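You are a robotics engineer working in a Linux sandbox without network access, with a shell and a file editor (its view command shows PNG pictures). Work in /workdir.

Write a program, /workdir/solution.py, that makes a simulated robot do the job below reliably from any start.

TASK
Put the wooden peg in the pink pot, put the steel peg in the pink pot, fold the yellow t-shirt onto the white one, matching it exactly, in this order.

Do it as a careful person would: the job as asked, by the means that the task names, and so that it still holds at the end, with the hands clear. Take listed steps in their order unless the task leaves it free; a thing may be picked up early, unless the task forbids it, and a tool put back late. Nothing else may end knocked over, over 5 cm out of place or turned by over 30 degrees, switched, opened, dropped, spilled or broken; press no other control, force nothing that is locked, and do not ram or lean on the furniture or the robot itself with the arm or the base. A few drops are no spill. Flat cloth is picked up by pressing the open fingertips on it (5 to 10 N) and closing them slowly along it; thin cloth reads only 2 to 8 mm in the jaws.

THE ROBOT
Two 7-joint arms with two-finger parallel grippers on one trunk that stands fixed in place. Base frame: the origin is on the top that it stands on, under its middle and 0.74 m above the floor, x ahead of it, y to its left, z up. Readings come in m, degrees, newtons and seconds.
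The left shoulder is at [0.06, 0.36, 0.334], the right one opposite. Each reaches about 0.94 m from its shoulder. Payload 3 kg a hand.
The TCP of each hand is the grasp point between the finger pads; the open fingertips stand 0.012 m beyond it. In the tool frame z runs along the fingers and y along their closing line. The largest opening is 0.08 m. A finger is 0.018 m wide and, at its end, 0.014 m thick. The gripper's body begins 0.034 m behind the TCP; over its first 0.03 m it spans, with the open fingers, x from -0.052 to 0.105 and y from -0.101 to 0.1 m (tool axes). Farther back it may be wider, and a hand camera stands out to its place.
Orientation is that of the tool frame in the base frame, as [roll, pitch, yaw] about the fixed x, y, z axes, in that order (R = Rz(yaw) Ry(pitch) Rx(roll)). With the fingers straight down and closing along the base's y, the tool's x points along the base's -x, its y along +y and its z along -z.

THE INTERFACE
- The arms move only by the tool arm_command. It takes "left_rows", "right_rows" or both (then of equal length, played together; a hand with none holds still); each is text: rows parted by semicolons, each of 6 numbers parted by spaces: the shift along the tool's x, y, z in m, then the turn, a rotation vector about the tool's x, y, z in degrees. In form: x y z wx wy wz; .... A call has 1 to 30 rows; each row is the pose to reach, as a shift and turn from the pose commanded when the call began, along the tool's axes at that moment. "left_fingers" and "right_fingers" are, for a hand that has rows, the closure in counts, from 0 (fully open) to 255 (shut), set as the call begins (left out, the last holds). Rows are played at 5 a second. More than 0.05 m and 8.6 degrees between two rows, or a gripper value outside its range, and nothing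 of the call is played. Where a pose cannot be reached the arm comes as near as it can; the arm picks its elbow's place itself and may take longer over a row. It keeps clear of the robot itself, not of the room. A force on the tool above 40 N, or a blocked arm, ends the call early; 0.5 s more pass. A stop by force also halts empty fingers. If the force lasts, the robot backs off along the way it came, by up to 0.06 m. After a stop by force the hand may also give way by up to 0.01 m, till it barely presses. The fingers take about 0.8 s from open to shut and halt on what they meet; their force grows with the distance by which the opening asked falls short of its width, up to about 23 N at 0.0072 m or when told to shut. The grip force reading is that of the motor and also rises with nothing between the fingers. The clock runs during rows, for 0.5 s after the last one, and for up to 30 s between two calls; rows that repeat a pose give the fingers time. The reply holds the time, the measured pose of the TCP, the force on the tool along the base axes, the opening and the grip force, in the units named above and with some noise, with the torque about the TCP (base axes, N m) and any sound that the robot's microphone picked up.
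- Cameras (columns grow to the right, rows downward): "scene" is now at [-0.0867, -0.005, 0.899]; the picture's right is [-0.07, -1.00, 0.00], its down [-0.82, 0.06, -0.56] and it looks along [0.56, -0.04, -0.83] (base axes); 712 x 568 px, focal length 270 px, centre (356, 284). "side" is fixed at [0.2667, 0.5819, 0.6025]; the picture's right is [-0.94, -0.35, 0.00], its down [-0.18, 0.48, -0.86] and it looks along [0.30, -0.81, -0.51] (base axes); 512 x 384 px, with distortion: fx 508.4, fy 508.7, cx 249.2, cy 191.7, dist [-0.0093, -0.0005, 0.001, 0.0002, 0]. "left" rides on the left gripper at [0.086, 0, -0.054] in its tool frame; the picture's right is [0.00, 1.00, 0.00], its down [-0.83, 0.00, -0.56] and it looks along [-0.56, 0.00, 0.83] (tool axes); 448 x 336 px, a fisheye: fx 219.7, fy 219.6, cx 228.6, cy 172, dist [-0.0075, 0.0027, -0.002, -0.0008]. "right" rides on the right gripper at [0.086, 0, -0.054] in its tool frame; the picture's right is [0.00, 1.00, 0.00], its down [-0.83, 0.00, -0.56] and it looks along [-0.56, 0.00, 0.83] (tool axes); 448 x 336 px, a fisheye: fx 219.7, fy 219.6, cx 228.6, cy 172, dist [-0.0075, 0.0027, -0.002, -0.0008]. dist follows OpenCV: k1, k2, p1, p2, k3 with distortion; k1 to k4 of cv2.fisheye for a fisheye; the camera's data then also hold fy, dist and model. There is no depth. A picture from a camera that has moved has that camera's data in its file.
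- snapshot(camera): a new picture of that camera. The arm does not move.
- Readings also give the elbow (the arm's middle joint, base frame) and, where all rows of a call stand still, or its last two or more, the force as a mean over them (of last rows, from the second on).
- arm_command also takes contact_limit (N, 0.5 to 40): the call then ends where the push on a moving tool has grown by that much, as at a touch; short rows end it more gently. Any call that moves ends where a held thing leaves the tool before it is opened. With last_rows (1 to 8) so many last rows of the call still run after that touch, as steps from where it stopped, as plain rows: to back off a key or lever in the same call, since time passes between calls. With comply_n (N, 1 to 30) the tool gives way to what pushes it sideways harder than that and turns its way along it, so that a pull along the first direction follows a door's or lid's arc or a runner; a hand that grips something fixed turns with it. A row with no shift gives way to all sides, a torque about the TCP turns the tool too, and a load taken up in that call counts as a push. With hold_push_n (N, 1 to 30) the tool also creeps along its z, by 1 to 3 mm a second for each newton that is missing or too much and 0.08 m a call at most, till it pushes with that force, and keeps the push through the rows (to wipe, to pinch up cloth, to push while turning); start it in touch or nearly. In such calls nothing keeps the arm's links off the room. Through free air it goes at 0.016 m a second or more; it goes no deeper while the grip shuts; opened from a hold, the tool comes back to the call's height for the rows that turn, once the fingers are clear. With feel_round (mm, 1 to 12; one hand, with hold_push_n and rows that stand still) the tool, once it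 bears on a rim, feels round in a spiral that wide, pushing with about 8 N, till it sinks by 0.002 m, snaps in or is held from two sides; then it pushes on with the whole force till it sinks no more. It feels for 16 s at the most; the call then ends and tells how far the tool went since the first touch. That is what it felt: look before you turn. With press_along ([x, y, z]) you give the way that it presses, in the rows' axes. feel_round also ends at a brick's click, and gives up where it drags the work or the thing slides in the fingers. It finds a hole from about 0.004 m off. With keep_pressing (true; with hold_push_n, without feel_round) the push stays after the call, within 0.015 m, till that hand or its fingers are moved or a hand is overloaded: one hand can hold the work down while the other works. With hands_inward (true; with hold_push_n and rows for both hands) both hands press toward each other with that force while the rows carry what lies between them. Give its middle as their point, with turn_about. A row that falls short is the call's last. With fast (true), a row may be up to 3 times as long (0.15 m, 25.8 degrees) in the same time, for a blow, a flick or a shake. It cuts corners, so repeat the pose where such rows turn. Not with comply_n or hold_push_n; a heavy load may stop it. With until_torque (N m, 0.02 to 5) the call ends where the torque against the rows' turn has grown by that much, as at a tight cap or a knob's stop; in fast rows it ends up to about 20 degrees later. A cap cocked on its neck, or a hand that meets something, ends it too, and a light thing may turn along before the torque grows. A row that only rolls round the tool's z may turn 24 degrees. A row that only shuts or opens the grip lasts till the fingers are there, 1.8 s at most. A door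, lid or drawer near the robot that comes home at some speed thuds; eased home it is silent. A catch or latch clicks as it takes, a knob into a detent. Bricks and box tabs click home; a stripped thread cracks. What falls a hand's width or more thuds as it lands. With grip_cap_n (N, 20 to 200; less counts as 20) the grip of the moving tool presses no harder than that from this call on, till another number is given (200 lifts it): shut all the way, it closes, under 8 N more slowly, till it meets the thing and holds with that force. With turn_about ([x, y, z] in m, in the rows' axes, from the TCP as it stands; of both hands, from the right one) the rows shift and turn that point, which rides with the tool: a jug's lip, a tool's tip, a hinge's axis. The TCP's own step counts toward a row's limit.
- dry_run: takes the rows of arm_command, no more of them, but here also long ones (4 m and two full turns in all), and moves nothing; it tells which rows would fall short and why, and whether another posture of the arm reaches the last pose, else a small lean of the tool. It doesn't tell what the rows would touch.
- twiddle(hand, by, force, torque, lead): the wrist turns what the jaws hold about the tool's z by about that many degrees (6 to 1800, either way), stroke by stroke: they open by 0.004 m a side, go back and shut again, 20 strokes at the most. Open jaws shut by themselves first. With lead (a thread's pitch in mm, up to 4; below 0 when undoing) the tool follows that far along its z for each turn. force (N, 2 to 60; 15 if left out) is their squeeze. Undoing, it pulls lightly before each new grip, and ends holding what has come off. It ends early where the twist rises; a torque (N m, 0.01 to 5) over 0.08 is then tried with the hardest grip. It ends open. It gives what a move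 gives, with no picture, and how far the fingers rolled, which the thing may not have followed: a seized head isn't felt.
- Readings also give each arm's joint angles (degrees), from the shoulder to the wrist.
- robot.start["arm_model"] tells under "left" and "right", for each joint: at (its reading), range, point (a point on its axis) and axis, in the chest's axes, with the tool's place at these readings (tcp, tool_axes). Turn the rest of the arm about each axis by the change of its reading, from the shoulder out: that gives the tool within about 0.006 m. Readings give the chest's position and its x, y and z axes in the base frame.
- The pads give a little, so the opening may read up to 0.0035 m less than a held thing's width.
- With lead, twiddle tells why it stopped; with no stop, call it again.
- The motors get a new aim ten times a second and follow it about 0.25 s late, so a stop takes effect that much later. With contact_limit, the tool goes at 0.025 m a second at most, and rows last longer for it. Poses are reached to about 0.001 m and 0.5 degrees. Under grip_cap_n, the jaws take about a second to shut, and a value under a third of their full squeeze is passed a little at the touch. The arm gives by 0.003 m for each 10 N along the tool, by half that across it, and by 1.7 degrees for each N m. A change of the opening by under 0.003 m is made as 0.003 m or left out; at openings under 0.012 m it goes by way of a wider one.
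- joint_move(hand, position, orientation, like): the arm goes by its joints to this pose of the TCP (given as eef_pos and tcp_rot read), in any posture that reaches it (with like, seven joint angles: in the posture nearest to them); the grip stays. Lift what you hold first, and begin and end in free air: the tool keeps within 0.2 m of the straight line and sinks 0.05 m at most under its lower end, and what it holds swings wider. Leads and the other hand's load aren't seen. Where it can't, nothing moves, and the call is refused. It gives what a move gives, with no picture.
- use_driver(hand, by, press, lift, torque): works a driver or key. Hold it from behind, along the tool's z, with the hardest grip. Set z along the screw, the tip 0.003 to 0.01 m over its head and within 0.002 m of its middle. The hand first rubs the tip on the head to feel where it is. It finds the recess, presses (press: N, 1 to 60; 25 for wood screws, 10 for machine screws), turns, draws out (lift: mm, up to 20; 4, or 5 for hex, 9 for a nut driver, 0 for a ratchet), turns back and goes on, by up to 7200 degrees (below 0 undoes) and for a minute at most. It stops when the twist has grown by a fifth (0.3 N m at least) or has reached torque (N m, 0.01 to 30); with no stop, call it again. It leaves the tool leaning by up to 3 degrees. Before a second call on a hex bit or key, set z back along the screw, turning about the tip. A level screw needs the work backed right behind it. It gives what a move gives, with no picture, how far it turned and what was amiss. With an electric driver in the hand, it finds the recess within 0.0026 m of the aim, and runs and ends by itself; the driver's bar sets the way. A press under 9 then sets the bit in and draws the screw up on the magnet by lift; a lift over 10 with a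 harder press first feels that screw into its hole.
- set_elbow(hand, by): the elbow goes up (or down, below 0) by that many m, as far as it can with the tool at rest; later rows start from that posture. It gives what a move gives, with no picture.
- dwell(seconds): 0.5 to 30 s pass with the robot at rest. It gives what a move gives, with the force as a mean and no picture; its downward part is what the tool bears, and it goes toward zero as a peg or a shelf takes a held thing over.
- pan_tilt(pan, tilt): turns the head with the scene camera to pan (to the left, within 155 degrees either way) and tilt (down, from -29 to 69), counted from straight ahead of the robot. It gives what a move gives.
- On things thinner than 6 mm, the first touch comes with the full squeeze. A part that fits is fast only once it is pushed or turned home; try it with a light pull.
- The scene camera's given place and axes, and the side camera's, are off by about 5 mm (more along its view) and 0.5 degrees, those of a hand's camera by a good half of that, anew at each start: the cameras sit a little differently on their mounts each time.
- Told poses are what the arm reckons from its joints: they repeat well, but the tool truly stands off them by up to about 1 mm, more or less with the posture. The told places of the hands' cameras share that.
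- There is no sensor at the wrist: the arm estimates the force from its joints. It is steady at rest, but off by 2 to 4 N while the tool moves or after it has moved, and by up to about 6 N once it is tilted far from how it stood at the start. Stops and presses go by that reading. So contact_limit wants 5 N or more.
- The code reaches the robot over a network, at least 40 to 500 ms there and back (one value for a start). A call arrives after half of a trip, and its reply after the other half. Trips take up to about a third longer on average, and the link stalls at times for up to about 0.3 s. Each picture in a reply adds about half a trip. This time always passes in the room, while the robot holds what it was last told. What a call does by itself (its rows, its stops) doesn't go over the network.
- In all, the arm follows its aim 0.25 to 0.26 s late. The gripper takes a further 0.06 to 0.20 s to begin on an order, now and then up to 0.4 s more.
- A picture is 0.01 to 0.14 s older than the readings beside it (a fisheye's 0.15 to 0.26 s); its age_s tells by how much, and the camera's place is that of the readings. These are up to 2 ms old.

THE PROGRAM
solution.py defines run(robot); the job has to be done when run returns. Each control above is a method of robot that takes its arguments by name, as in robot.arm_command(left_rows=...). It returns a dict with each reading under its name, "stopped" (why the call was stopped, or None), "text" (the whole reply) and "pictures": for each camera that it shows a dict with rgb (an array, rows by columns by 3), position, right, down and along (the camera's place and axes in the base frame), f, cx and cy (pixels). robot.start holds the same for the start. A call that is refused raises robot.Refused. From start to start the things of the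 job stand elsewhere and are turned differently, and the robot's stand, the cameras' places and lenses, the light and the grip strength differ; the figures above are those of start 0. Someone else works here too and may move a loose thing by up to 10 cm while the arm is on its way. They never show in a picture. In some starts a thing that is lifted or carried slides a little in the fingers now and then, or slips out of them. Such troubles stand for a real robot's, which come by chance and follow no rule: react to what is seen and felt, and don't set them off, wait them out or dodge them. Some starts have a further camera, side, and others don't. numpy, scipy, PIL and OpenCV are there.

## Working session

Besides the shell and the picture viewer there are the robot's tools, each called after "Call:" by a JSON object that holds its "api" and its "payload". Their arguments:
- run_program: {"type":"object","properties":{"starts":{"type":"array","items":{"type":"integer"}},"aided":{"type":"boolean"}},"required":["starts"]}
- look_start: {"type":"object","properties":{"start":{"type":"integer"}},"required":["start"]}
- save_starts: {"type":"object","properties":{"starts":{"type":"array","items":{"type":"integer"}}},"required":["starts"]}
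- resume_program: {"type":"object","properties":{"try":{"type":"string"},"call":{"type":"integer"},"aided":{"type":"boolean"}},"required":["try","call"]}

Start 0 reads:
time_s: 0.0
left_eef_pos: [0.6736, 0.1621, 0.3442]
left_tcp_rot: [180.0, 0.0, -179.9]
left_wrist_force: [0.0, 0.0, 0.0]
left_torque: [0.0, 0.0, 0.0]
left_gripper_width: 0.08
left_grip_force: 0.0
left_joint angles: [14.5, 16.5, 3.9, 94.7, -1.2, 68.8, 18.7]
left_elbow: [0.2221, 0.312, 0.6142]
right_eef_pos: [0.6945, -0.3602, 0.2408]
right_tcp_rot: [-180.0, 0.0, 180.0]
right_wrist_force: [0.0, 0.0, 0.0]
right_torque: [0.0, 0.0, 0.0]
right_gripper_width: 0.08
right_grip_force: 0.0
right_joint angles: [0.1, 20.0, -0.1, 105.4, 0.0, 54.6, 0.0]
right_elbow: [0.2459, -0.36, 0.6028]
chest position: [0.0, 0.0, 0.334]
chest axes: [[1.0, 0.0, 0.0], [0.0, 1.0, 0.0], [0.0, 0.0, 1.0]]
head pan, tilt: [-3.9, 55.6]
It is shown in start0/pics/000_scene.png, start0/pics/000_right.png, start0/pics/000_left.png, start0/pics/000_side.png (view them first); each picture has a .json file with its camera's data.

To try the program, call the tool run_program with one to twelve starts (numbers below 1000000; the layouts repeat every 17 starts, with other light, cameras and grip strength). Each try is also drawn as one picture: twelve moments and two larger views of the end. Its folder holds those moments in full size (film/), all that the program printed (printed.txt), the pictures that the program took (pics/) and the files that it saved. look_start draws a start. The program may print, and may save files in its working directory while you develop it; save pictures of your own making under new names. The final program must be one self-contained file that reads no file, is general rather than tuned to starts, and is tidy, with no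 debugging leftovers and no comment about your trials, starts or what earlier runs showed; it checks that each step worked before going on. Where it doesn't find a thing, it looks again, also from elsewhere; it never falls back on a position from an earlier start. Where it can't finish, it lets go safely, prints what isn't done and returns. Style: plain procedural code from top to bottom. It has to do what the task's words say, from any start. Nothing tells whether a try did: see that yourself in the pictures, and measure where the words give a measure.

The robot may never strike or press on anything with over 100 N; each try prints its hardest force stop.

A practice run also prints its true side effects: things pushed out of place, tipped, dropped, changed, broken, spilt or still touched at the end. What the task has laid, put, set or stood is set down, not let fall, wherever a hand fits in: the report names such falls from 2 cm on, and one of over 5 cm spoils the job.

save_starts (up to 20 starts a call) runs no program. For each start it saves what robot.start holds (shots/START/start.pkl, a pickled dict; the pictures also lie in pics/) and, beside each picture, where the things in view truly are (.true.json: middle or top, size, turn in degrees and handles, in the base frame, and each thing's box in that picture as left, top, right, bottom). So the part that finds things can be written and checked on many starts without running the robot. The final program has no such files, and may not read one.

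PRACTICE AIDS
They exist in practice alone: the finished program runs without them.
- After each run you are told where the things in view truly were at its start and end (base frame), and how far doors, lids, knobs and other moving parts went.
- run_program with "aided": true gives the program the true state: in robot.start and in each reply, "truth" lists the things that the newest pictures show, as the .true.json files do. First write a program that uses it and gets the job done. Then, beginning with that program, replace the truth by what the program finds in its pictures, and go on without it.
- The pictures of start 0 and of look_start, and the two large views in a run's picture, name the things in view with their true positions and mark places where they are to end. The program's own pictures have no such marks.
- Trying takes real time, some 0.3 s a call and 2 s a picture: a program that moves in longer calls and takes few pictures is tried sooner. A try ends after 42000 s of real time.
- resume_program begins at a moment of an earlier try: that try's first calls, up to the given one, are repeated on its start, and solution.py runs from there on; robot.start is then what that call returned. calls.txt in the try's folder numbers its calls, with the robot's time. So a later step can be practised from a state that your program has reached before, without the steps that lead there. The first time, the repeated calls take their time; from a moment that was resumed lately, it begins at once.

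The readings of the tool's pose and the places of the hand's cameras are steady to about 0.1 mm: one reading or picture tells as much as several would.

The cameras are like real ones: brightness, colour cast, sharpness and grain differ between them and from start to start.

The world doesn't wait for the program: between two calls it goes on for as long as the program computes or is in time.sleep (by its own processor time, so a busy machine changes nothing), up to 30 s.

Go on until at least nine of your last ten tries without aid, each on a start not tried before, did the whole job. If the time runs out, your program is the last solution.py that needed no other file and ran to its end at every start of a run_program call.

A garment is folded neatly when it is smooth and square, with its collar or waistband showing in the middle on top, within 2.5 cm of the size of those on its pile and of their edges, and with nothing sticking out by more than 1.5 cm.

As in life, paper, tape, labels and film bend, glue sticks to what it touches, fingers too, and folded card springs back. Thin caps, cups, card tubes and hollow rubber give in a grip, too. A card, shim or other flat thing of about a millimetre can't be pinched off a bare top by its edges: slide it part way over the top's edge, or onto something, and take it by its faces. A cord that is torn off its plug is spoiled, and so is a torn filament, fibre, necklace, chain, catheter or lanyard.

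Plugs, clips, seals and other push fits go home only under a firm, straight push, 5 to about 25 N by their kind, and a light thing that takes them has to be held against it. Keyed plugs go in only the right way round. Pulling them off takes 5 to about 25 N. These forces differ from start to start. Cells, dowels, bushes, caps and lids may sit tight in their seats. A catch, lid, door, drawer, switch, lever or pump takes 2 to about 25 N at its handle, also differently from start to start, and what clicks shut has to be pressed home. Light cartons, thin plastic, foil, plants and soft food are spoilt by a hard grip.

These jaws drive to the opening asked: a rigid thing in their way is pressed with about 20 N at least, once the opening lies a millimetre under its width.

```bash
cd /workdir; ls -laR . | head -50; cat start0/pics/*.json
```

```text
.:
total 16
drwxr-xr-x  4 agent agent 4096 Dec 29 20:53 .
drwxr-xr-x 22 root  root  4096 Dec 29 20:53 ..
drwxr-xr-x  2 agent agent 4096 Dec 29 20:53 pics
drwxr-xr-x  3 agent agent 4096 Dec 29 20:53 start0

./pics:
total 8
drwxr-xr-x 2 agent agent 4096 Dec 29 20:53 .
drwxr-xr-x 4 agent agent 4096 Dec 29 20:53 ..

./start0:
total 12
drwxr-xr-x 3 agent agent 4096 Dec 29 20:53 .
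drwxr-xr-x 4 agent agent 4096 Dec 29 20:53 ..
drwxr-xr-x 2 agent agent 4096 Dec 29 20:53 pics

./start0/pics:
total 1220
drwxr-xr-x 2 agent agent   4096 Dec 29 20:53 .
drwxr-xr-x 3 agent agent   4096 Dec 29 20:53 ..
-rw-r--r-- 1 agent agent    272 Jan  1  1970 000_left.json
-rw-r--r-- 1 agent agent 225008 Jan  1  1970 000_left.png
-rw-r--r-- 1 agent agent    272 Jan  1  1970 000_right.json
-rw-r--r-- 1 agent agent 185317 Jan  1  1970 000_right.png
-rw-r--r-- 1 agent agent    199 Jan  1  1970 000_scene.json
-rw-r--r-- 1 agent agent 527539 Jan  1  1970 000_scene.png
-rw-r--r-- 1 agent agent    277 Jan  1  1970 000_side.json
-rw-r--r-- 1 agent agent 280257 Jan  1  1970 000_side.png
{"position": [0.5878, 0.1624, 0.3983], "right": [-0.0006, 1.0, 0.0006], "down": [0.8269, 0.0001, 0.5623], "along": [0.5623, 0.0009, -0.8269], "f": 219.7, "cx": 228.6, "cy": 172.0, "fy": 219.6, "dist": [-0.0075, 0.0027, -0.002, -0.0008], "model": "fisheye", "age_s": 0.202}{"position": [0.6077, -0.3598, 0.2953], "right": [-0.0, 1.0, -0.0007], "down": [0.8269, 0.0004, 0.5624], "along": [0.5624, -0.0007, -0.8269], "f": 219.7, "cx": 228.6, "cy": 172.0, "fy": 219.6, "dist": [-0.0075, 0.0027, -0.002, -0.0008], "model": "fisheye", "age_s": 0.209}{"position": [-0.0867, -0.005, 0.899], "right": [-0.0674, -0.9977, 0.0], "down": [-0.8233, 0.0556, -0.5648], "along": [0.5636, -0.0381, -0.8252], "f": 270.5, "cx": 356.0, "cy": 284.0, "age_s": 0.046}{"position": [0.2667, 0.5819, 0.6025], "right": [-0.9385, -0.3452, 0.0], "down": [-0.1771, 0.4817, -0.8583], "along": [0.2962, -0.8055, -0.5132], "f": 508.4, "cx": 249.2, "cy": 191.7, "fy": 508.7, "dist": [-0.0093, -0.0005, 0.001, 0.0002, 0], "model": "radial", "age_s": 0.094}
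```

View /workdir/start0/pics/000_scene.png

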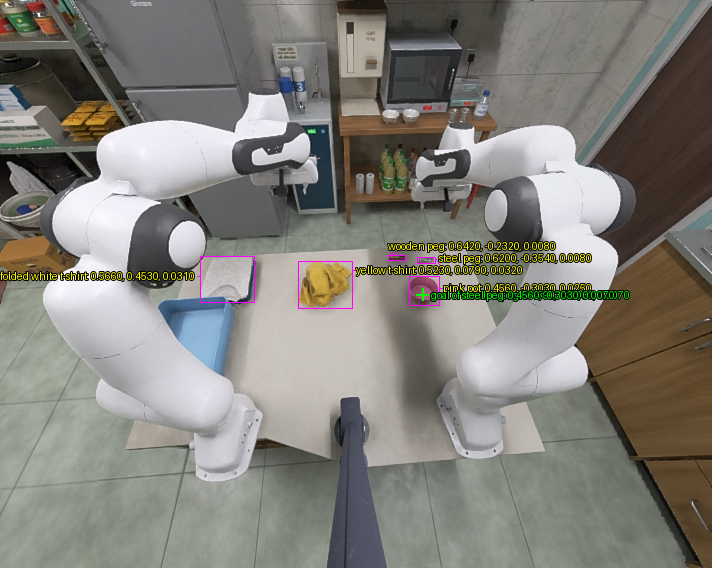

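View /workdir/start0/pics/000_right.png

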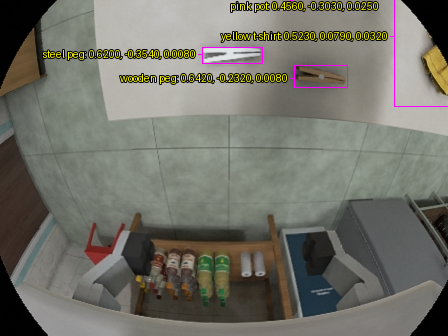

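View /workdir/start0/pics/000_left.png

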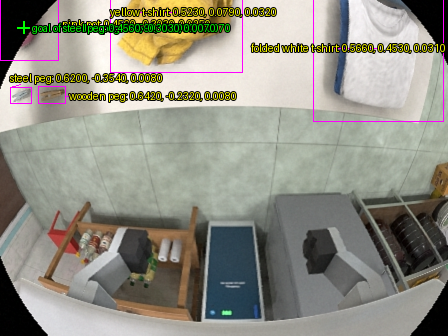

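View /workdir/start0/pics/000_side.png

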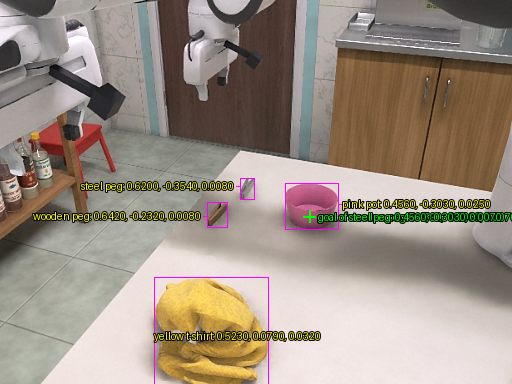

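Call:
{"api": "save_starts", "payload": {"starts": [0,1,2,3,4,5,6,7,8,9,10,11,12,13,14,15,16]}}

```text
shots/0: start.pkl, pics/000_scene.true.json, pics/000_right.true.json, pics/000_left.true.json, pics/000_side.true.json
shots/1: start.pkl, pics/000_scene.true.json, pics/000_right.true.json, pics/000_left.true.json, pics/000_side.true.json
shots/2: start.pkl, pics/000_scene.true.json, pics/000_right.true.json, pics/000_left.true.json, pics/000_side.true.json
shots/3: start.pkl, pics/000_scene.true.json, pics/000_right.true.json, pics/000_left.true.json, pics/000_side.true.json
shots/4: start.pkl, pics/000_scene.true.json, pics/000_right.true.json, pics/000_left.true.json, pics/000_side.true.json
shots/5: start.pkl, pics/000_scene.true.json, pics/000_right.true.json, pics/000_left.true.json, pics/000_side.true.json
shots/6: start.pkl, pics/000_scene.true.json, pics/000_right.true.json, pics/000_left.true.json, pics/000_side.true.json
shots/7: start.pkl, pics/000_scene.true.json, pics/000_right.true.json, pics/000_left.true.json, pics/000_side.true.json
shots/8: start.pkl, pics/000_scene.true.json, pics/000_right.true.json, pics/000_left.true.json, pics/000_side.true.json
shots/9: start.pkl, pics/000_scene.true.json, pics/000_right.true.json, pics/000_left.true.json, pics/000_side.true.json
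shots/10: start.pkl, pics/000_scene.true.json, pics/000_right.true.json, pics/000_left.true.json, pics/000_side.true.json
shots/11: start.pkl, pics/000_scene.true.json, pics/000_right.true.json, pics/000_left.true.json, pics/000_side.true.json
shots/12: start.pkl, pics/000_scene.true.json, pics/000_right.true.json, pics/000_left.true.json, pics/000_side.true.json
shots/13: start.pkl, pics/000_scene.true.json, pics/000_right.true.json, pics/000_left.true.json, pics/000_side.true.json
shots/14: start.pkl, pics/000_scene.true.json, pics/000_right.true.json, pics/000_left.true.json, pics/000_side.true.json
shots/15: start.pkl, pics/000_scene.true.json, pics/000_right.true.json, pics/000_left.true.json, pics/000_side.true.json
shots/16: start.pkl, pics/000_scene.true.json, pics/000_right.true.json, pics/000_left.true.json, pics/000_side.true.json
```

```bash
cd /workdir; nproc; free -g; python3 -V; python3 -c "import cv2,scipy,numpy;print(cv2.__version__,scipy.__version__,numpy.__version__)"; pip list 2>/dev/null | head -50; which gcc g++ cc clang
```

```text
2
               total        used        free      shared  buff/cache   available
Mem:               3           0           3           0           0           3
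Swap:              0           0           0
Python 3.13.15
4.12.0 1.16.1 2.3.5which: no gcc in (/usr/local/sbin:/usr/local/bin:/usr/sbin:/usr/bin:/sbin:/bin)
which: no g++ in (/usr/local/sbin:/usr/local/bin:/usr/sbin:/usr/bin:/sbin:/bin)
which: no cc in (/usr/local/sbin:/usr/local/bin:/usr/sbin:/usr/bin:/sbin:/bin)
which: no clang in (/usr/local/sbin:/usr/local/bin:/usr/sbin:/usr/bin:/sbin:/bin)
```

```bash
cd /workdir; ls shots/0 shots/0/pics; cat shots/0/pics/000_scene.true.json; echo; python3 -c "
import pickle
s=pickle.load(open('shots/0/start.pkl','rb'))
for k,v in s.items():
    if k=='pictures':
        for c,p in v.items(): print(c,{a:(b if a!='rgb' else b.shape) for a,b in p.items()})
    else: print(k,repr(v))
"
```

```text
shots/0:
pics
start.pkl

shots/0/pics:
000_left.json
000_left.png
000_left.true.json
000_right.json
000_right.png
000_right.true.json
000_scene.json
000_scene.png
000_scene.true.json
000_side.json
000_side.png
000_side.true.json
{"time_s": 0.0, "things": [{"name": "wooden peg", "centre": [0.642, -0.232, 0.008], "size": [0.072, 0.019, 0.016], "yaw": 88.0, "tilt": 0, "foot_top_z": [0.0, 0.016], "box": [388, 255, 405, 260]}, {"name": "pink pot", "centre": [0.456, -0.303, 0.025], "size": [0.11, 0.11, 0.051], "yaw": -18.0, "tilt": 0, "foot_top_z": [0.0, 0.051], "box": [409, 276, 439, 305]}, {"name": "steel peg", "centre": [0.62, -0.354, 0.008], "size": [0.072, 0.019, 0.016], "yaw": 94.0, "tilt": 0, "foot_top_z": [0.0, 0.016], "box": [417, 257, 435, 263]}, {"name": "yellow t-shirt", "centre": [0.523, 0.079, 0.032], "corners": [[0.452, 0.179, 0.004], [0.422, 0.13, 0.004], [0.571, -0.038, 0.008], [0.622, 0.035, 0.002]], "top_z": 0.111, "own_corners": [[0.444, 0.075, 0.001], [0.516, 0.083, 0.001], [0.572, -0.019, 0.001], [0.468, 0.156, 0.001]], "lies_open":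 0.2, "neck": [0.607, 0.057, 0.005], "box": [298, 261, 352, 308]}, {"name": "folded white t-shirt", "centre": [0.566, 0.453, 0.031], "size": [0.189, 0.229, 0.021], "yaw": 89.0, "tilt": 0, "foot_top_z": [0.021, 0.042], "box": [200, 256, 254, 302]}]}
stopped None
text 'time_s: 0.0\nleft_eef_pos: [0.6736, 0.1621, 0.3442]\nleft_tcp_rot: [180.0, 0.0, -179.9]\nleft_wrist_force: [0.0, 0.0, 0.0]\nleft_torque: [0.0, 0.0, 0.0]\nleft_gripper_width: 0.08\nleft_grip_force: 0.0\nleft_joint angles: [14.5, 16.5, 3.9, 94.7, -1.2, 68.8, 18.7]\nleft_elbow: [0.2221, 0.312, 0.6142]\nright_eef_pos: [0.6945, -0.3602, 0.2408]\nright_tcp_rot: [-180.0, 0.0, 180.0]\nright_wrist_force: [0.0, 0.0, 0.0]\nright_torque: [0.0, 0.0, 0.0]\nright_gripper_width: 0.08\nright_grip_force: 0.0\nright_joint angles: [0.1, 20.0, -0.1, 105.4, 0.0, 54.6, 0.0]\nright_elbow: [0.2459, -0.36, 0.6028]\nchest position: [0.0, 0.0, 0.334]\nchest axes: [[1.0, 0.0, 0.0], [0.0, 1.0, 0.0], [0.0, 0.0, 1.0]]\nhead pan, tilt: [-3.9, 55.6]'
time_s 0.0
left_eef_pos [0.6736, 0.1621, 0.3442]
left_tcp_rot [180.0, 0.0, -179.9]
left_wrist_force [0.0, 0.0, 0.0]
left_torque [0.0, 0.0, 0.0]
left_gripper_width 0.08
left_grip_force 0.0
left_joint angles [14.5, 16.5, 3.9, 94.7, -1.2, 68.8, 18.7]
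left_elbow [0.2221, 0.312, 0.6142]
right_eef_pos [0.6945, -0.3602, 0.2408]
right_tcp_rot [-180.0, 0.0, 180.0]
right_wrist_force [0.0, 0.0, 0.0]
right_torque [0.0, 0.0, 0.0]
right_gripper_width 0.08
right_grip_force 0.0
right_joint angles [0.1, 20.0, -0.1, 105.4, 0.0, 54.6, 0.0]
right_elbow [0.2459, -0.36, 0.6028]
chest position [0.0, 0.0, 0.334]
chest axes [[1.0, 0.0, 0.0], [0.0, 1.0, 0.0], [0.0, 0.0, 1.0]]
head pan, tilt [-3.9, 55.6]
scene {'position': array([-0.0867, -0.005 ,  0.899 ]), 'right': array([-0.0674, -0.9977,  0.    ]), 'down': array([-0.8233,  0.0556, -0.5648]), 'along': array([ 0.5636, -0.0381, -0.8252]), 'f': 270.5, 'cx': 356.0, 'cy': 284.0, 'age_s': 0.046, 'rgb': (568, 712, 3)}
right {'position': array([ 0.6077, -0.3598,  0.2953]), 'right': array([-0.e+00,  1.e+00, -7.e-04]), 'down': array([8.269e-01, 4.000e-04, 5.624e-01]), 'along': array([ 5.624e-01, -7.000e-04, -8.269e-01]), 'f': 219.7, 'cx': 228.6, 'cy': 172.0, 'fy': 219.6, 'dist': array([-0.0075,  0.0027, -0.002 , -0.0008]), 'model': 'fisheye', 'age_s': 0.209, 'rgb': (336, 448, 3)}
left {'position': array([0.5878, 0.1624, 0.3983]), 'right': array([-6.e-04,  1.e+00,  6.e-04]), 'down': array([8.269e-01, 1.000e-04, 5.623e-01]), 'along': array([ 0.5623,  0.0009, -0.8269]), 'f': 219.7, 'cx': 228.6, 'cy': 172.0, 'fy': 219.6, 'dist': array([-0.0075,  0.0027, -0.002 , -0.0008]), 'model': 'fisheye', 'age_s': 0.202, 'rgb': (336, 448, 3)}
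side {'position': array([0.2667, 0.5819, 0.6025]), 'right': array([-0.9385, -0.3452,  0.    ]), 'down': array([-0.1771,  0.4817, -0.8583]), 'along': array([ 0.2962, -0.8055, -0.5132]), 'f': 508.4, 'cx': 249.2, 'cy': 191.7, 'fy': 508.7, 'dist': array([-0.0093, -0.0005,  0.001 ,  0.0002,  0.    ]), 'model': 'radial', 'age_s': 0.094, 'rgb': (384, 512, 3)}
arm_model {'left': {'at': [14.49, 16.54, 3.87, 94.72, -1.21, 68.79, 18.69], 'range': [[-164.0, 164.0], [-99.0, 99.0], [-164.0, 164.0], [6.0, 174.0], [-164.0, 164.0], [-33.0, 179.0], [-209.0, 119.0]], 'point': [[0.06, 0.36, 0.0], [0.06, 0.36, 0.0], [0.1471, 0.3375, 0.303], [0.2221, 0.3124, 0.2795], [0.5902, 0.1901, 0.2174], [0.5902, 0.1901, 0.2174], [0.6735, 0.162, 0.1104]], 'axis': [[0.0, 0.0, -1.0], [0.2502, 0.9682, 0.0], [-0.2757, 0.0712, -0.9586], [0.3123, 0.9498, -0.0192], [-0.8833, 0.2978, 0.362], [0.3196, 0.9476, 0.0004], [0.0001, -0.0004, 1.0]], 'slides': [False, False, False, False, False, False, False], 'tcp': [0.6735, 0.1621, 0.0104], 'tool_axes': [[-1.0, -0.0009, 0.0001], [-0.0009, 1.0, 0.0004], [-0.0001, 0.0004, -1.0]]}, 'right': {'at': [0.08, 20.0, -0.1, 105.37, -0.01, 54.64, -0.01], 'range': [[-164.0, 164.0], [-99.0, 99.0], [-164.0, 164.0], [6.0, 174.0], [-164.0, 164.0], [-33.0, 179.0], [-209.0, 119.0]], 'point': [[0.06, -0.36, 0.0], [0.06, -0.36, 0.0], [0.1681, -0.3599, 0.297], [0.2456, -0.3599, 0.2688], [0.6065, -0.3601, 0.1138], [0.6065, -0.3601, 0.1138], [0.6945, -0.3601, 0.0068]], 'axis': [[0.0, 0.0, 1.0], [-0.0014, 1.0, 0.0], [0.342, 0.0005, 0.9397], [0.0002, 1.0, -0.0006], [0.8154, -0.0005, -0.5788], [0.0001, 1.0, -0.0007], [-0.0002, -0.0007, -1.0]], 'slides': [False, False, False, False, False, False, False], 'tcp': [0.6945, -0.3602, -0.0932], 'tool_axes': [[-1.0, -0.0001, 0.0002], [-0.0001, 1.0, -0.0007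], [-0.0002, -0.0007, -1.0]]}}
```

```bash
cd /workdir; python3 -c "
import json,pickle
for i in range(17):
    s=pickle.load(open(f'shots/{i}/start.pkl','rb'))
    t=json.load(open(f'shots/{i}/pics/000_scene.true.json'))
    print(i,s['left_eef_pos'],s['right_eef_pos'],s['pictures']['scene']['position'],s['pictures']['scene']['f'],list(s['pictures']))
    for o in (t if isinstance(t,list) else t.get('things',t)):
        print('   ',o)
"
```

```text
0 [0.6736, 0.1621, 0.3442] [0.6945, -0.3602, 0.2408] [-0.0867 -0.005   0.899 ] 270.5 ['scene', 'right', 'left', 'side']
    {'name': 'wooden peg', 'centre': [0.642, -0.232, 0.008], 'size': [0.072, 0.019, 0.016], 'yaw': 88.0, 'tilt': 0, 'foot_top_z': [0.0, 0.016], 'box': [388, 255, 405, 260]}
    {'name': 'pink pot', 'centre': [0.456, -0.303, 0.025], 'size': [0.11, 0.11, 0.051], 'yaw': -18.0, 'tilt': 0, 'foot_top_z': [0.0, 0.051], 'box': [409, 276, 439, 305]}
    {'name': 'steel peg', 'centre': [0.62, -0.354, 0.008], 'size': [0.072, 0.019, 0.016], 'yaw': 94.0, 'tilt': 0, 'foot_top_z': [0.0, 0.016], 'box': [417, 257, 435, 263]}
    {'name': 'yellow t-shirt', 'centre': [0.523, 0.079, 0.032], 'corners': [[0.452, 0.179, 0.004], [0.422, 0.13, 0.004], [0.571, -0.038, 0.008], [0.622, 0.035, 0.002]], 'top_z': 0.111, 'own_corners': [[0.444, 0.075, 0.001], [0.516, 0.083, 0.001], [0.572, -0.019, 0.001], [0.468, 0.156, 0.001]], 'lies_open': 0.2, 'neck': [0.607, 0.057, 0.005], 'box': [298, 261, 352, 308]}
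    {'name': 'folded white t-shirt', 'centre': [0.566, 0.453, 0.031], 'size': [0.189, 0.229, 0.021], 'yaw': 89.0, 'tilt': 0, 'foot_top_z': [0.021, 0.042], 'box': [200, 256, 254, 302]}
1 [0.5668, 0.1699, 0.2634] [0.4689, -0.2396, 0.3353] [-0.0855 -0.0022  0.9002] 290.1 ['scene', 'right', 'left', 'side']
    {'name': 'wooden peg', 'centre': [0.646, -0.149, 0.008], 'size': [0.072, 0.019, 0.016], 'yaw': -71.0, 'tilt': 0, 'foot_top_z': [0.0, 0.016], 'box': [378, 259, 395, 269]}
    {'name': 'pink pot', 'centre': [0.513, -0.149, 0.025], 'size': [0.11, 0.11, 0.051], 'yaw': -68.0, 'tilt': 0, 'foot_top_z': [0.0, 0.051], 'box': [376, 273, 406, 303]}
    {'name': 'steel peg', 'centre': [0.614, -0.293, 0.008], 'size': [0.072, 0.019, 0.016], 'yaw': 85.0, 'tilt': 0, 'foot_top_z': [0.0, 0.016], 'box': [415, 266, 434, 272]}
    {'name': 'yellow t-shirt', 'centre': [0.523, 0.179, 0.032], 'corners': [[0.452, 0.279, 0.004], [0.422, 0.23, 0.004], [0.571, 0.062, 0.008], [0.622, 0.135, 0.002]], 'top_z': 0.111, 'own_corners': [[0.444, 0.175, 0.001], [0.516, 0.183, 0.001], [0.572, 0.081, 0.001], [0.468, 0.256, 0.001]], 'lies_open': 0.2, 'neck': [0.607, 0.157, 0.005], 'box': [273, 265, 334, 316]}
2 [0.5136, 0.1547, 0.3389] [0.5324, -0.2649, 0.3335] [-0.0865 -0.0098  0.8997] 301.6 ['scene', 'right', 'left', 'side']
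    {'name': 'wooden peg', 'centre': [0.631, -0.171, 0.008], 'size': [0.072, 0.019, 0.016], 'yaw': -175.0, 'tilt': 0, 'foot_top_z': [0.0, 0.016], 'box': [369, 254, 377, 271]}
    {'name': 'pink pot', 'centre': [0.473, -0.267, 0.025], 'size': [0.11, 0.11, 0.051], 'yaw': 109.0, 'tilt': 0, 'foot_top_z': [0.0, 0.051], 'box': [393, 274, 425, 306]}
    {'name': 'steel peg', 'centre': [0.615, -0.311, 0.008], 'size': [0.072, 0.019, 0.016], 'yaw': -99.0, 'tilt': 0, 'foot_top_z': [0.0, 0.016], 'box': [400, 259, 419, 265]}
    {'name': 'yellow t-shirt', 'centre': [0.523, 0.179, 0.032], 'corners': [[0.452, 0.279, 0.004], [0.422, 0.23, 0.004], [0.571, 0.062, 0.008], [0.622, 0.135, 0.002]], 'top_z': 0.111, 'own_corners': [[0.444, 0.175, 0.001], [0.516, 0.183, 0.001], [0.572, 0.081, 0.001], [0.468, 0.256, 0.001]], 'lies_open': 0.2, 'neck': [0.607, 0.157, 0.005], 'box': [251, 269, 313, 323]}
3 [0.6051, 0.2189, 0.3041] [0.4951, -0.2497, 0.3055] [-0.0869  0.0066  0.8988] 332.8 ['scene', 'right', 'left', 'side']
    {'name': 'wooden peg', 'centre': [0.613, -0.123, 0.008], 'size': [0.072, 0.019, 0.016], 'yaw': -54.0, 'tilt': 0, 'foot_top_z': [0.0, 0.016], 'box': [403, 260, 422, 274]}
    {'name': 'pink pot', 'centre': [0.47, -0.215, 0.025], 'size': [0.11, 0.11, 0.051], 'yaw': -54.0, 'tilt': 0, 'foot_top_z': [0.0, 0.051], 'box': [427, 282, 464, 318]}
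    {'name': 'steel peg', 'centre': [0.607, -0.271, 0.008], 'size': [0.072, 0.019, 0.016], 'yaw': 59.0, 'tilt': 0, 'foot_top_z': [0.0, 0.016], 'box': [447, 264, 469, 279]}
    {'name': 'yellow t-shirt', 'centre': [0.517, 0.161, 0.032], 'corners': [[0.469, 0.278, 0.008], [0.418, 0.205, 0.002], [0.588, 0.061, 0.004], [0.618, 0.11, 0.004]], 'top_z': 0.111, 'own_corners': [[0.596, 0.165, 0.001], [0.524, 0.157, 0.001], [0.468, 0.259, 0.001], [0.572, 0.084, 0.001]], 'lies_open': 0.2, 'neck': [0.433, 0.183, 0.005], 'box': [288, 256, 358, 310]}
    {'name': 'folded white t-shirt', 'centre': [0.54, 0.539, 0.031], 'size': [0.189, 0.229, 0.021], 'yaw': 87.0, 'tilt': 0, 'foot_top_z': [0.021, 0.042], 'box': [177, 240, 247, 296]}
    {'name': 'folded blue t-shirt', 'centre': [0.541, 0.539, 0.01], 'size': [0.189, 0.229, 0.021], 'yaw': 84.0, 'tilt': 0, 'foot_top_z': [-0.002, 0.022], 'box': [189, 247, 252, 299]}
4 [0.5671, 0.1169, 0.3621] [0.6952, -0.3597, 0.2403] [-0.0778 -0.0175  0.9139] 306.0 ['scene', 'right', 'left', 'side']
    {'name': 'wooden peg', 'centre': [0.647, -0.185, 0.008], 'size': [0.072, 0.019, 0.016], 'yaw': 149.0, 'tilt': 0, 'foot_top_z': [0.0, 0.016], 'box': [356, 305, 366, 322]}
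    {'name': 'pink pot', 'centre': [0.515, -0.225, 0.025], 'size': [0.11, 0.11, 0.051], 'yaw': 39.0, 'tilt': 0, 'foot_top_z': [0.0, 0.051], 'box': [364, 320, 396, 352]}
    {'name': 'steel peg', 'centre': [0.645, -0.278, 0.008], 'size': [0.072, 0.019, 0.016], 'yaw': 98.0, 'tilt': 0, 'foot_top_z': [0.0, 0.016], 'box': [375, 304, 393, 314]}
    {'name': 'yellow t-shirt', 'centre': [0.517, 0.161, 0.032], 'corners': [[0.469, 0.278, 0.008], [0.418, 0.205, 0.002], [0.588, 0.061, 0.004], [0.618, 0.11, 0.004]], 'top_z': 0.111, 'own_corners': [[0.596, 0.165, 0.001], [0.524, 0.157, 0.001], [0.468, 0.259, 0.001], [0.572, 0.084, 0.001]], 'lies_open': 0.2, 'neck': [0.433, 0.183, 0.005], 'box': [231, 332, 297, 391]}
5 [0.5421, 0.131, 0.3204] [0.6944, -0.3601, 0.3196] [-0.0855 -0.0055  0.9004] 291.3 ['scene', 'right', 'left', 'side']
    {'name': 'wooden peg', 'centre': [0.612, -0.142, 0.008], 'size': [0.072, 0.019, 0.016], 'yaw': 103.0, 'tilt': 0, 'foot_top_z': [0.0, 0.016], 'box': [370, 264, 389, 273]}
    {'name': 'pink pot', 'centre': [0.467, -0.243, 0.025], 'size': [0.11, 0.11, 0.051], 'yaw': -39.0, 'tilt': 0, 'foot_top_z': [0.0, 0.051], 'box': [398, 280, 429, 311]}
    {'name': 'steel peg', 'centre': [0.609, -0.268, 0.008], 'size': [0.072, 0.019, 0.016], 'yaw': 94.0, 'tilt': 0, 'foot_top_z': [0.0, 0.016], 'box': [402, 264, 421, 271]}
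    {'name': 'yellow t-shirt', 'centre': [0.523, 0.179, 0.032], 'corners': [[0.452, 0.279, 0.004], [0.422, 0.23, 0.004], [0.571, 0.062, 0.008], [0.622, 0.135, 0.002]], 'top_z': 0.111, 'own_corners': [[0.444, 0.175, 0.001], [0.516, 0.183, 0.001], [0.572, 0.081, 0.001], [0.468, 0.256, 0.001]], 'lies_open': 0.2, 'neck': [0.607, 0.157, 0.005], 'box': [266, 267, 327, 319]}
6 [0.6065, 0.2079, 0.3651] [0.4614, -0.2524, 0.301] [-0.0849  0.0016  0.901 ] 323.0 ['scene', 'right', 'left', 'side']
    {'name': 'wooden peg', 'centre': [0.652, -0.125, 0.008], 'size': [0.072, 0.019, 0.016], 'yaw': -101.0, 'tilt': 0, 'foot_top_z': [0.0, 0.016], 'box': [385, 258, 406, 267]}
    {'name': 'pink pot', 'centre': [0.491, -0.21, 0.025], 'size': [0.11, 0.11, 0.051], 'yaw': 76.0, 'tilt': 0, 'foot_top_z': [0.0, 0.051], 'box': [409, 280, 444, 315]}
    {'name': 'steel peg', 'centre': [0.623, -0.309, 0.008], 'size': [0.072, 0.019, 0.016], 'yaw': 17.0, 'tilt': 0, 'foot_top_z': [0.0, 0.016], 'box': [442, 261, 455, 280]}
    {'name': 'yellow t-shirt', 'centre': [0.517, 0.161, 0.032], 'corners': [[0.469, 0.278, 0.008], [0.418, 0.205, 0.002], [0.588, 0.061, 0.004], [0.618, 0.11, 0.004]], 'top_z': 0.111, 'own_corners': [[0.596, 0.165, 0.001], [0.524, 0.157, 0.001], [0.468, 0.259, 0.001], [0.572, 0.084, 0.001]], 'lies_open': 0.2, 'neck': [0.433, 0.183, 0.005], 'box': [274, 264, 342, 319]}
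7 [0.6054, 0.214, 0.2935] [0.4693, -0.3056, 0.29] [-0.0787 -0.001   0.9094] 305.9 ['scene', 'right', 'left', 'side']
    {'name': 'wooden peg', 'centre': [0.645, -0.139, 0.008], 'size': [0.072, 0.019, 0.016], 'yaw': 1.0, 'tilt': 0, 'foot_top_z': [0.0, 0.016], 'box': [388, 295, 395, 312]}
    {'name': 'pink pot', 'centre': [0.507, -0.194, 0.025], 'size': [0.11, 0.11, 0.051], 'yaw': -15.0, 'tilt': 0, 'foot_top_z': [0.0, 0.051], 'box': [395, 314, 428, 347]}
    {'name': 'steel peg', 'centre': [0.62, -0.25, 0.008], 'size': [0.072, 0.019, 0.016], 'yaw': 90.0, 'tilt': 0, 'foot_top_z': [0.0, 0.016], 'box': [411, 305, 432, 311]}
    {'name': 'yellow t-shirt', 'centre': [0.517, 0.161, 0.032], 'corners': [[0.469, 0.278, 0.008], [0.418, 0.205, 0.002], [0.588, 0.061, 0.004], [0.618, 0.11, 0.004]], 'top_z': 0.111, 'own_corners': [[0.596, 0.165, 0.001], [0.524, 0.157, 0.001], [0.468, 0.259, 0.001], [0.572, 0.084, 0.001]], 'lies_open': 0.2, 'neck': [0.433, 0.183, 0.005], 'box': [271, 306, 337, 360]}
    {'name': 'folded white t-shirt', 'centre': [0.552, 0.563, 0.031], 'size': [0.189, 0.229, 0.021], 'yaw': 90.0, 'tilt': 0, 'foot_top_z': [0.021, 0.042], 'box': [157, 297, 225, 350]}
    {'name': 'folded blue t-shirt', 'centre': [0.553, 0.561, 0.01], 'size': [0.189, 0.229, 0.021], 'yaw': 87.0, 'tilt': 0, 'foot_top_z': [-0.002, 0.022], 'box': [169, 301, 229, 352]}
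8 [0.6426, 0.242, 0.3178] [0.5867, -0.3247, 0.322] [-0.0862  0.0046  0.897 ] 289.4 ['scene', 'right', 'left', 'side']
    {'name': 'wooden peg', 'centre': [0.616, -0.16, 0.008], 'size': [0.072, 0.019, 0.016], 'yaw': 155.0, 'tilt': 0, 'foot_top_z': [0.0, 0.016], 'box': [405, 255, 416, 271]}
    {'name': 'pink pot', 'centre': [0.473, -0.251, 0.025], 'size': [0.11, 0.11, 0.051], 'yaw': -40.0, 'tilt': 0, 'foot_top_z': [0.0, 0.051], 'box': [423, 277, 455, 308]}
    {'name': 'steel peg', 'centre': [0.654, -0.275, 0.008], 'size': [0.072, 0.019, 0.016], 'yaw': 90.0, 'tilt': 0, 'foot_top_z': [0.0, 0.016], 'box': [430, 255, 449, 261]}
    {'name': 'yellow t-shirt', 'centre': [0.517, 0.161, 0.032], 'corners': [[0.469, 0.278, 0.008], [0.418, 0.205, 0.002], [0.588, 0.061, 0.004], [0.618, 0.11, 0.004]], 'top_z': 0.111, 'own_corners': [[0.596, 0.165, 0.001], [0.524, 0.157, 0.001], [0.468, 0.259, 0.001], [0.572, 0.084, 0.001]], 'lies_open': 0.2, 'neck': [0.433, 0.183, 0.005], 'box': [292, 255, 353, 302]}
    {'name': 'folded white t-shirt', 'centre': [0.552, 0.528, 0.031], 'size': [0.189, 0.229, 0.021], 'yaw': 96.0, 'tilt': 0, 'foot_top_z': [0.021, 0.042], 'box': [201, 241, 257, 287]}
    {'name': 'folded blue t-shirt', 'centre': [0.552, 0.521, 0.01], 'size': [0.189, 0.229, 0.021], 'yaw': 93.0, 'tilt': 0, 'foot_top_z': [-0.002, 0.022], 'box': [205, 244, 261, 289]}
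9 [0.6141, 0.2089, 0.3095] [0.533, -0.3224, 0.3066] [-0.0869  0.0057  0.8987] 345.5 ['scene', 'right', 'left', 'side']
    {'name': 'wooden peg', 'centre': [0.645, -0.162, 0.008], 'size': [0.072, 0.019, 0.016], 'yaw': 172.0, 'tilt': 0, 'foot_top_z': [0.0, 0.016], 'box': [420, 248, 427, 267]}
    {'name': 'pink pot', 'centre': [0.471, -0.222, 0.025], 'size': [0.11, 0.11, 0.051], 'yaw': 69.0, 'tilt': 0, 'foot_top_z': [0.0, 0.051], 'box': [429, 281, 467, 318]}
    {'name': 'steel peg', 'centre': [0.631, -0.299, 0.008], 'size': [0.072, 0.019, 0.016], 'yaw': -157.0, 'tilt': 0, 'foot_top_z': [0.0, 0.016], 'box': [457, 253, 472, 273]}
    {'name': 'yellow t-shirt', 'centre': [0.523, 0.179, 0.032], 'corners': [[0.452, 0.279, 0.004], [0.422, 0.23, 0.004], [0.571, 0.062, 0.008], [0.622, 0.135, 0.002]], 'top_z': 0.111, 'own_corners': [[0.444, 0.175, 0.001], [0.516, 0.183, 0.001], [0.572, 0.081, 0.001], [0.468, 0.256, 0.001]], 'lies_open': 0.2, 'neck': [0.607, 0.157, 0.005], 'box': [280, 250, 354, 309]}
10 [0.6553, 0.1489, 0.2983] [0.5255, -0.313, 0.365] [-0.0788  0.0087  0.91  ] 268.2 ['scene', 'right', 'left', 'side']
    {'name': 'wooden peg', 'centre': [0.623, -0.132, 0.008], 'size': [0.072, 0.019, 0.016], 'yaw': -18.0, 'tilt': 0, 'foot_top_z': [0.0, 0.016], 'box': [403, 301, 412, 317]}
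    {'name': 'pink pot', 'centre': [0.494, -0.175, 0.025], 'size': [0.11, 0.11, 0.051], 'yaw': 61.0, 'tilt': 0, 'foot_top_z': [0.0, 0.051], 'box': [407, 318, 437, 348]}
    {'name': 'steel peg', 'centre': [0.628, -0.288, 0.008], 'size': [0.072, 0.019, 0.016], 'yaw': 55.0, 'tilt': 0, 'foot_top_z': [0.0, 0.016], 'box': [438, 305, 455, 318]}
    {'name': 'yellow t-shirt', 'centre': [0.517, 0.161, 0.032], 'corners': [[0.469, 0.278, 0.008], [0.418, 0.205, 0.002], [0.588, 0.061, 0.004], [0.618, 0.11, 0.004]], 'top_z': 0.111, 'own_corners': [[0.596, 0.165, 0.001], [0.524, 0.157, 0.001], [0.468, 0.259, 0.001], [0.572, 0.084, 0.001]], 'lies_open': 0.2, 'neck': [0.433, 0.183, 0.005], 'box': [303, 301, 361, 346]}
11 [0.5935, 0.1907, 0.3381] [0.5726, -0.2937, 0.2781] [-0.0851  0.0019  0.9005] 270.5 ['scene', 'right', 'left', 'side']
    {'name': 'wooden peg', 'centre': [0.649, -0.147, 0.008], 'size': [0.072, 0.019, 0.016], 'yaw': -18.0, 'tilt': 0, 'foot_top_z': [0.0, 0.016], 'box': [393, 257, 400, 273]}
    {'name': 'pink pot', 'centre': [0.518, -0.185, 0.025], 'size': [0.11, 0.11, 0.051], 'yaw': 100.0, 'tilt': 0, 'foot_top_z': [0.0, 0.051], 'box': [396, 273, 425, 301]}
    {'name': 'steel peg', 'centre': [0.617, -0.302, 0.008], 'size': [0.072, 0.019, 0.016], 'yaw': -3.0, 'tilt': 0, 'foot_top_z': [0.0, 0.016], 'box': [433, 264, 438, 280]}
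    {'name': 'yellow t-shirt', 'centre': [0.517, 0.161, 0.032], 'corners': [[0.469, 0.278, 0.008], [0.418, 0.205, 0.002], [0.588, 0.061, 0.004], [0.618, 0.11, 0.004]], 'top_z': 0.111, 'own_corners': [[0.596, 0.165, 0.001], [0.524, 0.157, 0.001], [0.468, 0.259, 0.001], [0.572, 0.084, 0.001]], 'lies_open': 0.2, 'neck': [0.433, 0.183, 0.005], 'box': [290, 265, 347, 311]}
12 [0.5453, 0.1269, 0.2766] [0.5647, -0.3751, 0.308] [-0.0767  0.0044  0.9129] 369.8 ['scene', 'right', 'left', 'side']
    {'name': 'wooden peg', 'centre': [0.608, -0.166, 0.008], 'size': [0.072, 0.019, 0.016], 'yaw': 148.0, 'tilt': 0, 'foot_top_z': [0.0, 0.016], 'box': [420, 323, 436, 344]}
    {'name': 'pink pot', 'centre': [0.485, -0.224, 0.025], 'size': [0.11, 0.11, 0.051], 'yaw': 111.0, 'tilt': 0, 'foot_top_z': [0.0, 0.051], 'box': [434, 345, 476, 387]}
    {'name': 'steel peg', 'centre': [0.617, -0.29, 0.008], 'size': [0.072, 0.019, 0.016], 'yaw': 46.0, 'tilt': 0, 'foot_top_z': [0.0, 0.016], 'box': [458, 324, 480, 343]}
    {'name': 'yellow t-shirt', 'centre': [0.523, 0.179, 0.032], 'corners': [[0.452, 0.279, 0.004], [0.422, 0.23, 0.004], [0.571, 0.062, 0.008], [0.622, 0.135, 0.002]], 'top_z': 0.111, 'own_corners': [[0.444, 0.175, 0.001], [0.516, 0.183, 0.001], [0.572, 0.081, 0.001], [0.468, 0.256, 0.001]], 'lies_open': 0.2, 'neck': [0.607, 0.157, 0.005], 'box': [271, 320, 351, 385]}
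13 [0.5524, 0.1163, 0.3424] [0.4973, -0.3271, 0.3444] [-0.0857  0.0063  0.9002] 306.3 ['scene', 'right', 'left', 'side']
    {'name': 'wooden peg', 'centre': [0.607, -0.152, 0.008], 'size': [0.072, 0.019, 0.016], 'yaw': 179.0, 'tilt': 0, 'foot_top_z': [0.0, 0.016], 'box': [410, 264, 416, 282]}
    {'name': 'pink pot', 'centre': [0.476, -0.206, 0.025], 'size': [0.11, 0.11, 0.051], 'yaw': 101.0, 'tilt': 0, 'foot_top_z': [0.0, 0.051], 'box': [416, 285, 450, 318]}
    {'name': 'steel peg', 'centre': [0.65, -0.306, 0.008], 'size': [0.072, 0.019, 0.016], 'yaw': 108.0, 'tilt': 0, 'foot_top_z': [0.0, 0.016], 'box': [446, 262, 466, 271]}
    {'name': 'yellow t-shirt', 'centre': [0.523, 0.179, 0.032], 'corners': [[0.452, 0.279, 0.004], [0.422, 0.23, 0.004], [0.571, 0.062, 0.008], [0.622, 0.135, 0.002]], 'top_z': 0.111, 'own_corners': [[0.444, 0.175, 0.001], [0.516, 0.183, 0.001], [0.572, 0.081, 0.001], [0.468, 0.256, 0.001]], 'lies_open': 0.2, 'neck': [0.607, 0.157, 0.005], 'box': [288, 259, 354, 311]}
14 [0.5259, 0.1344, 0.3091] [0.5346, -0.3789, 0.3161] [-0.0783 -0.0124  0.9116] 351.1 ['scene', 'right', 'left', 'side']
    {'name': 'wooden peg', 'centre': [0.645, -0.158, 0.008], 'size': [0.072, 0.019, 0.016], 'yaw': -138.0, 'tilt': 0, 'foot_top_z': [0.0, 0.016], 'box': [356, 301, 376, 317]}
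    {'name': 'pink pot', 'centre': [0.521, -0.227, 0.025], 'size': [0.11, 0.11, 0.051], 'yaw': -119.0, 'tilt': 0, 'foot_top_z': [0.0, 0.051], 'box': [378, 315, 415, 352]}
    {'name': 'steel peg', 'centre': [0.647, -0.284, 0.008], 'size': [0.072, 0.019, 0.016], 'yaw': 120.0, 'tilt': 0, 'foot_top_z': [0.0, 0.016], 'box': [395, 297, 413, 312]}
    {'name': 'yellow t-shirt', 'centre': [0.517, 0.161, 0.032], 'corners': [[0.469, 0.278, 0.008], [0.418, 0.205, 0.002], [0.588, 0.061, 0.004], [0.618, 0.11, 0.004]], 'top_z': 0.111, 'own_corners': [[0.596, 0.165, 0.001], [0.524, 0.157, 0.001], [0.468, 0.259, 0.001], [0.572, 0.084, 0.001]], 'lies_open': 0.2, 'neck': [0.433, 0.183, 0.005], 'box': [224, 323, 300, 389]}
15 [0.5411, 0.0795, 0.3006] [0.4062, -0.3857, 0.364] [-0.1029 -0.0076  0.8841] 288.5 ['scene', 'right', 'left', 'side']
    {'name': 'wooden peg', 'centre': [0.219, -0.171, 0.008], 'size': [0.072, 0.019, 0.016], 'yaw': 38.0, 'tilt': 0, 'foot_top_z': [0.0, 0.016], 'box': [382, 277, 401, 295]}
    {'name': 'pink pot', 'centre': [0.083, -0.096, 0.025], 'size': [0.11, 0.11, 0.051], 'yaw': 38.0, 'tilt': 0, 'foot_top_z': [0.0, 0.051], 'box': [356, 308, 393, 345]}
    {'name': 'steel peg', 'centre': [0.151, -0.259, 0.008], 'size': [0.072, 0.019, 0.016], 'yaw': 45.0, 'tilt': 0, 'foot_top_z': [0.0, 0.016], 'box': [411, 294, 433, 311]}
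    {'name': 'yellow t-shirt', 'centre': [0.338, 0.102, 0.032], 'corners': [[0.387, 0.219, 0.008], [0.299, 0.203, 0.002], [0.317, -0.018, 0.004], [0.373, -0.006, 0.004]], 'top_z': 0.111, 'own_corners': [[0.397, 0.049, 0.001], [0.34, 0.094, 0.001], [0.372, 0.206, 0.001], [0.322, 0.009, 0.001]], 'lies_open': 0.2, 'neck': [0.294, 0.177, 0.005], 'box': [268, 238, 341, 286]}
    {'name': 'folded white t-shirt', 'centre': [0.636, 0.349, 0.031], 'size': [0.189, 0.229, 0.021], 'yaw': 46.0, 'tilt': 0, 'foot_top_z': [0.021, 0.042], 'box': [194, 165, 266, 224]}
    {'name': 'folded blue t-shirt', 'centre': [0.634, 0.346, 0.01], 'size': [0.189, 0.229, 0.021], 'yaw': 44.0, 'tilt': 0, 'foot_top_z': [-0.002, 0.022], 'box': [202, 187, 270, 227]}
16 [0.5866, 0.2287, 0.3057] [0.4983, -0.2325, 0.3407] [-0.0863  0.0061  0.8996] 309.5 ['scene', 'right', 'left', 'side']
    {'name': 'wooden peg', 'centre': [0.647, -0.14, 0.008], 'size': [0.072, 0.019, 0.016], 'yaw': 118.0, 'tilt': 0, 'foot_top_z': [0.0, 0.016], 'box': [402, 259, 421, 269]}
    {'name': 'pink pot', 'centre': [0.492, -0.207, 0.025], 'size': [0.11, 0.11, 0.051], 'yaw': 122.0, 'tilt': 0, 'foot_top_z': [0.0, 0.051], 'box': [418, 281, 452, 314]}
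    {'name': 'steel peg', 'centre': [0.629, -0.244, 0.008], 'size': [0.072, 0.019, 0.016], 'yaw': 25.0, 'tilt': 0, 'foot_top_z': [0.0, 0.016], 'box': [434, 261, 448, 279]}
    {'name': 'yellow t-shirt', 'centre': [0.523, 0.179, 0.032], 'corners': [[0.452, 0.279, 0.004], [0.422, 0.23, 0.004], [0.571, 0.062, 0.008], [0.622, 0.135, 0.002]], 'top_z': 0.111, 'own_corners': [[0.444, 0.175, 0.001], [0.516, 0.183, 0.001], [0.572, 0.081, 0.001], [0.468, 0.256, 0.001]], 'lies_open': 0.2, 'neck': [0.607, 0.157, 0.005], 'box': [289, 259, 355, 311]}
    {'name': 'folded white t-shirt', 'centre': [0.556, 0.542, 0.031], 'size': [0.189, 0.229, 0.021], 'yaw': 90.0, 'tilt': 0, 'foot_top_z': [0.021, 0.042], 'box': [186, 245, 251, 295]}
    {'name': 'folded blue t-shirt', 'centre': [0.558, 0.54, 0.01], 'size': [0.189, 0.229, 0.021], 'yaw': 88.0, 'tilt': 0, 'foot_top_z': [-0.002, 0.022], 'box': [199, 250, 255, 298]}
```

```bash
cd /workdir; mkdir -p v; python3 -c "
import cv2,numpy as np
ims=[cv2.imread(f'shots/{i}/pics/000_scene.png') for i in range(17)]
print([im.shape for im in ims])
for k in range(3):
    sub=ims[k*6:k*6+6]
    sub=[cv2.putText(cv2.resize(s,(712,568)).copy(),str(k*6+j),(10,30),0,1,(0,0,255),2) for j,s in enumerate(sub)]
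    while len(sub)<6: sub.append(np.zeros_like(sub[0]))
    cv2.imwrite(f'v/scenes{k}.png',np.vstack([np.hstack(sub[:3]),np.hstack(sub[3:])]))
"
```

```text
[(568, 712, 3), (568, 712, 3), (568, 712, 3), (568, 712, 3), (568, 712, 3), (568, 712, 3), (568, 712, 3), (568, 712, 3), (568, 712, 3), (568, 712, 3), (568, 712, 3), (568, 712, 3), (568, 712, 3), (568, 712, 3), (568, 712, 3), (568, 712, 3), (568, 712, 3)]
```

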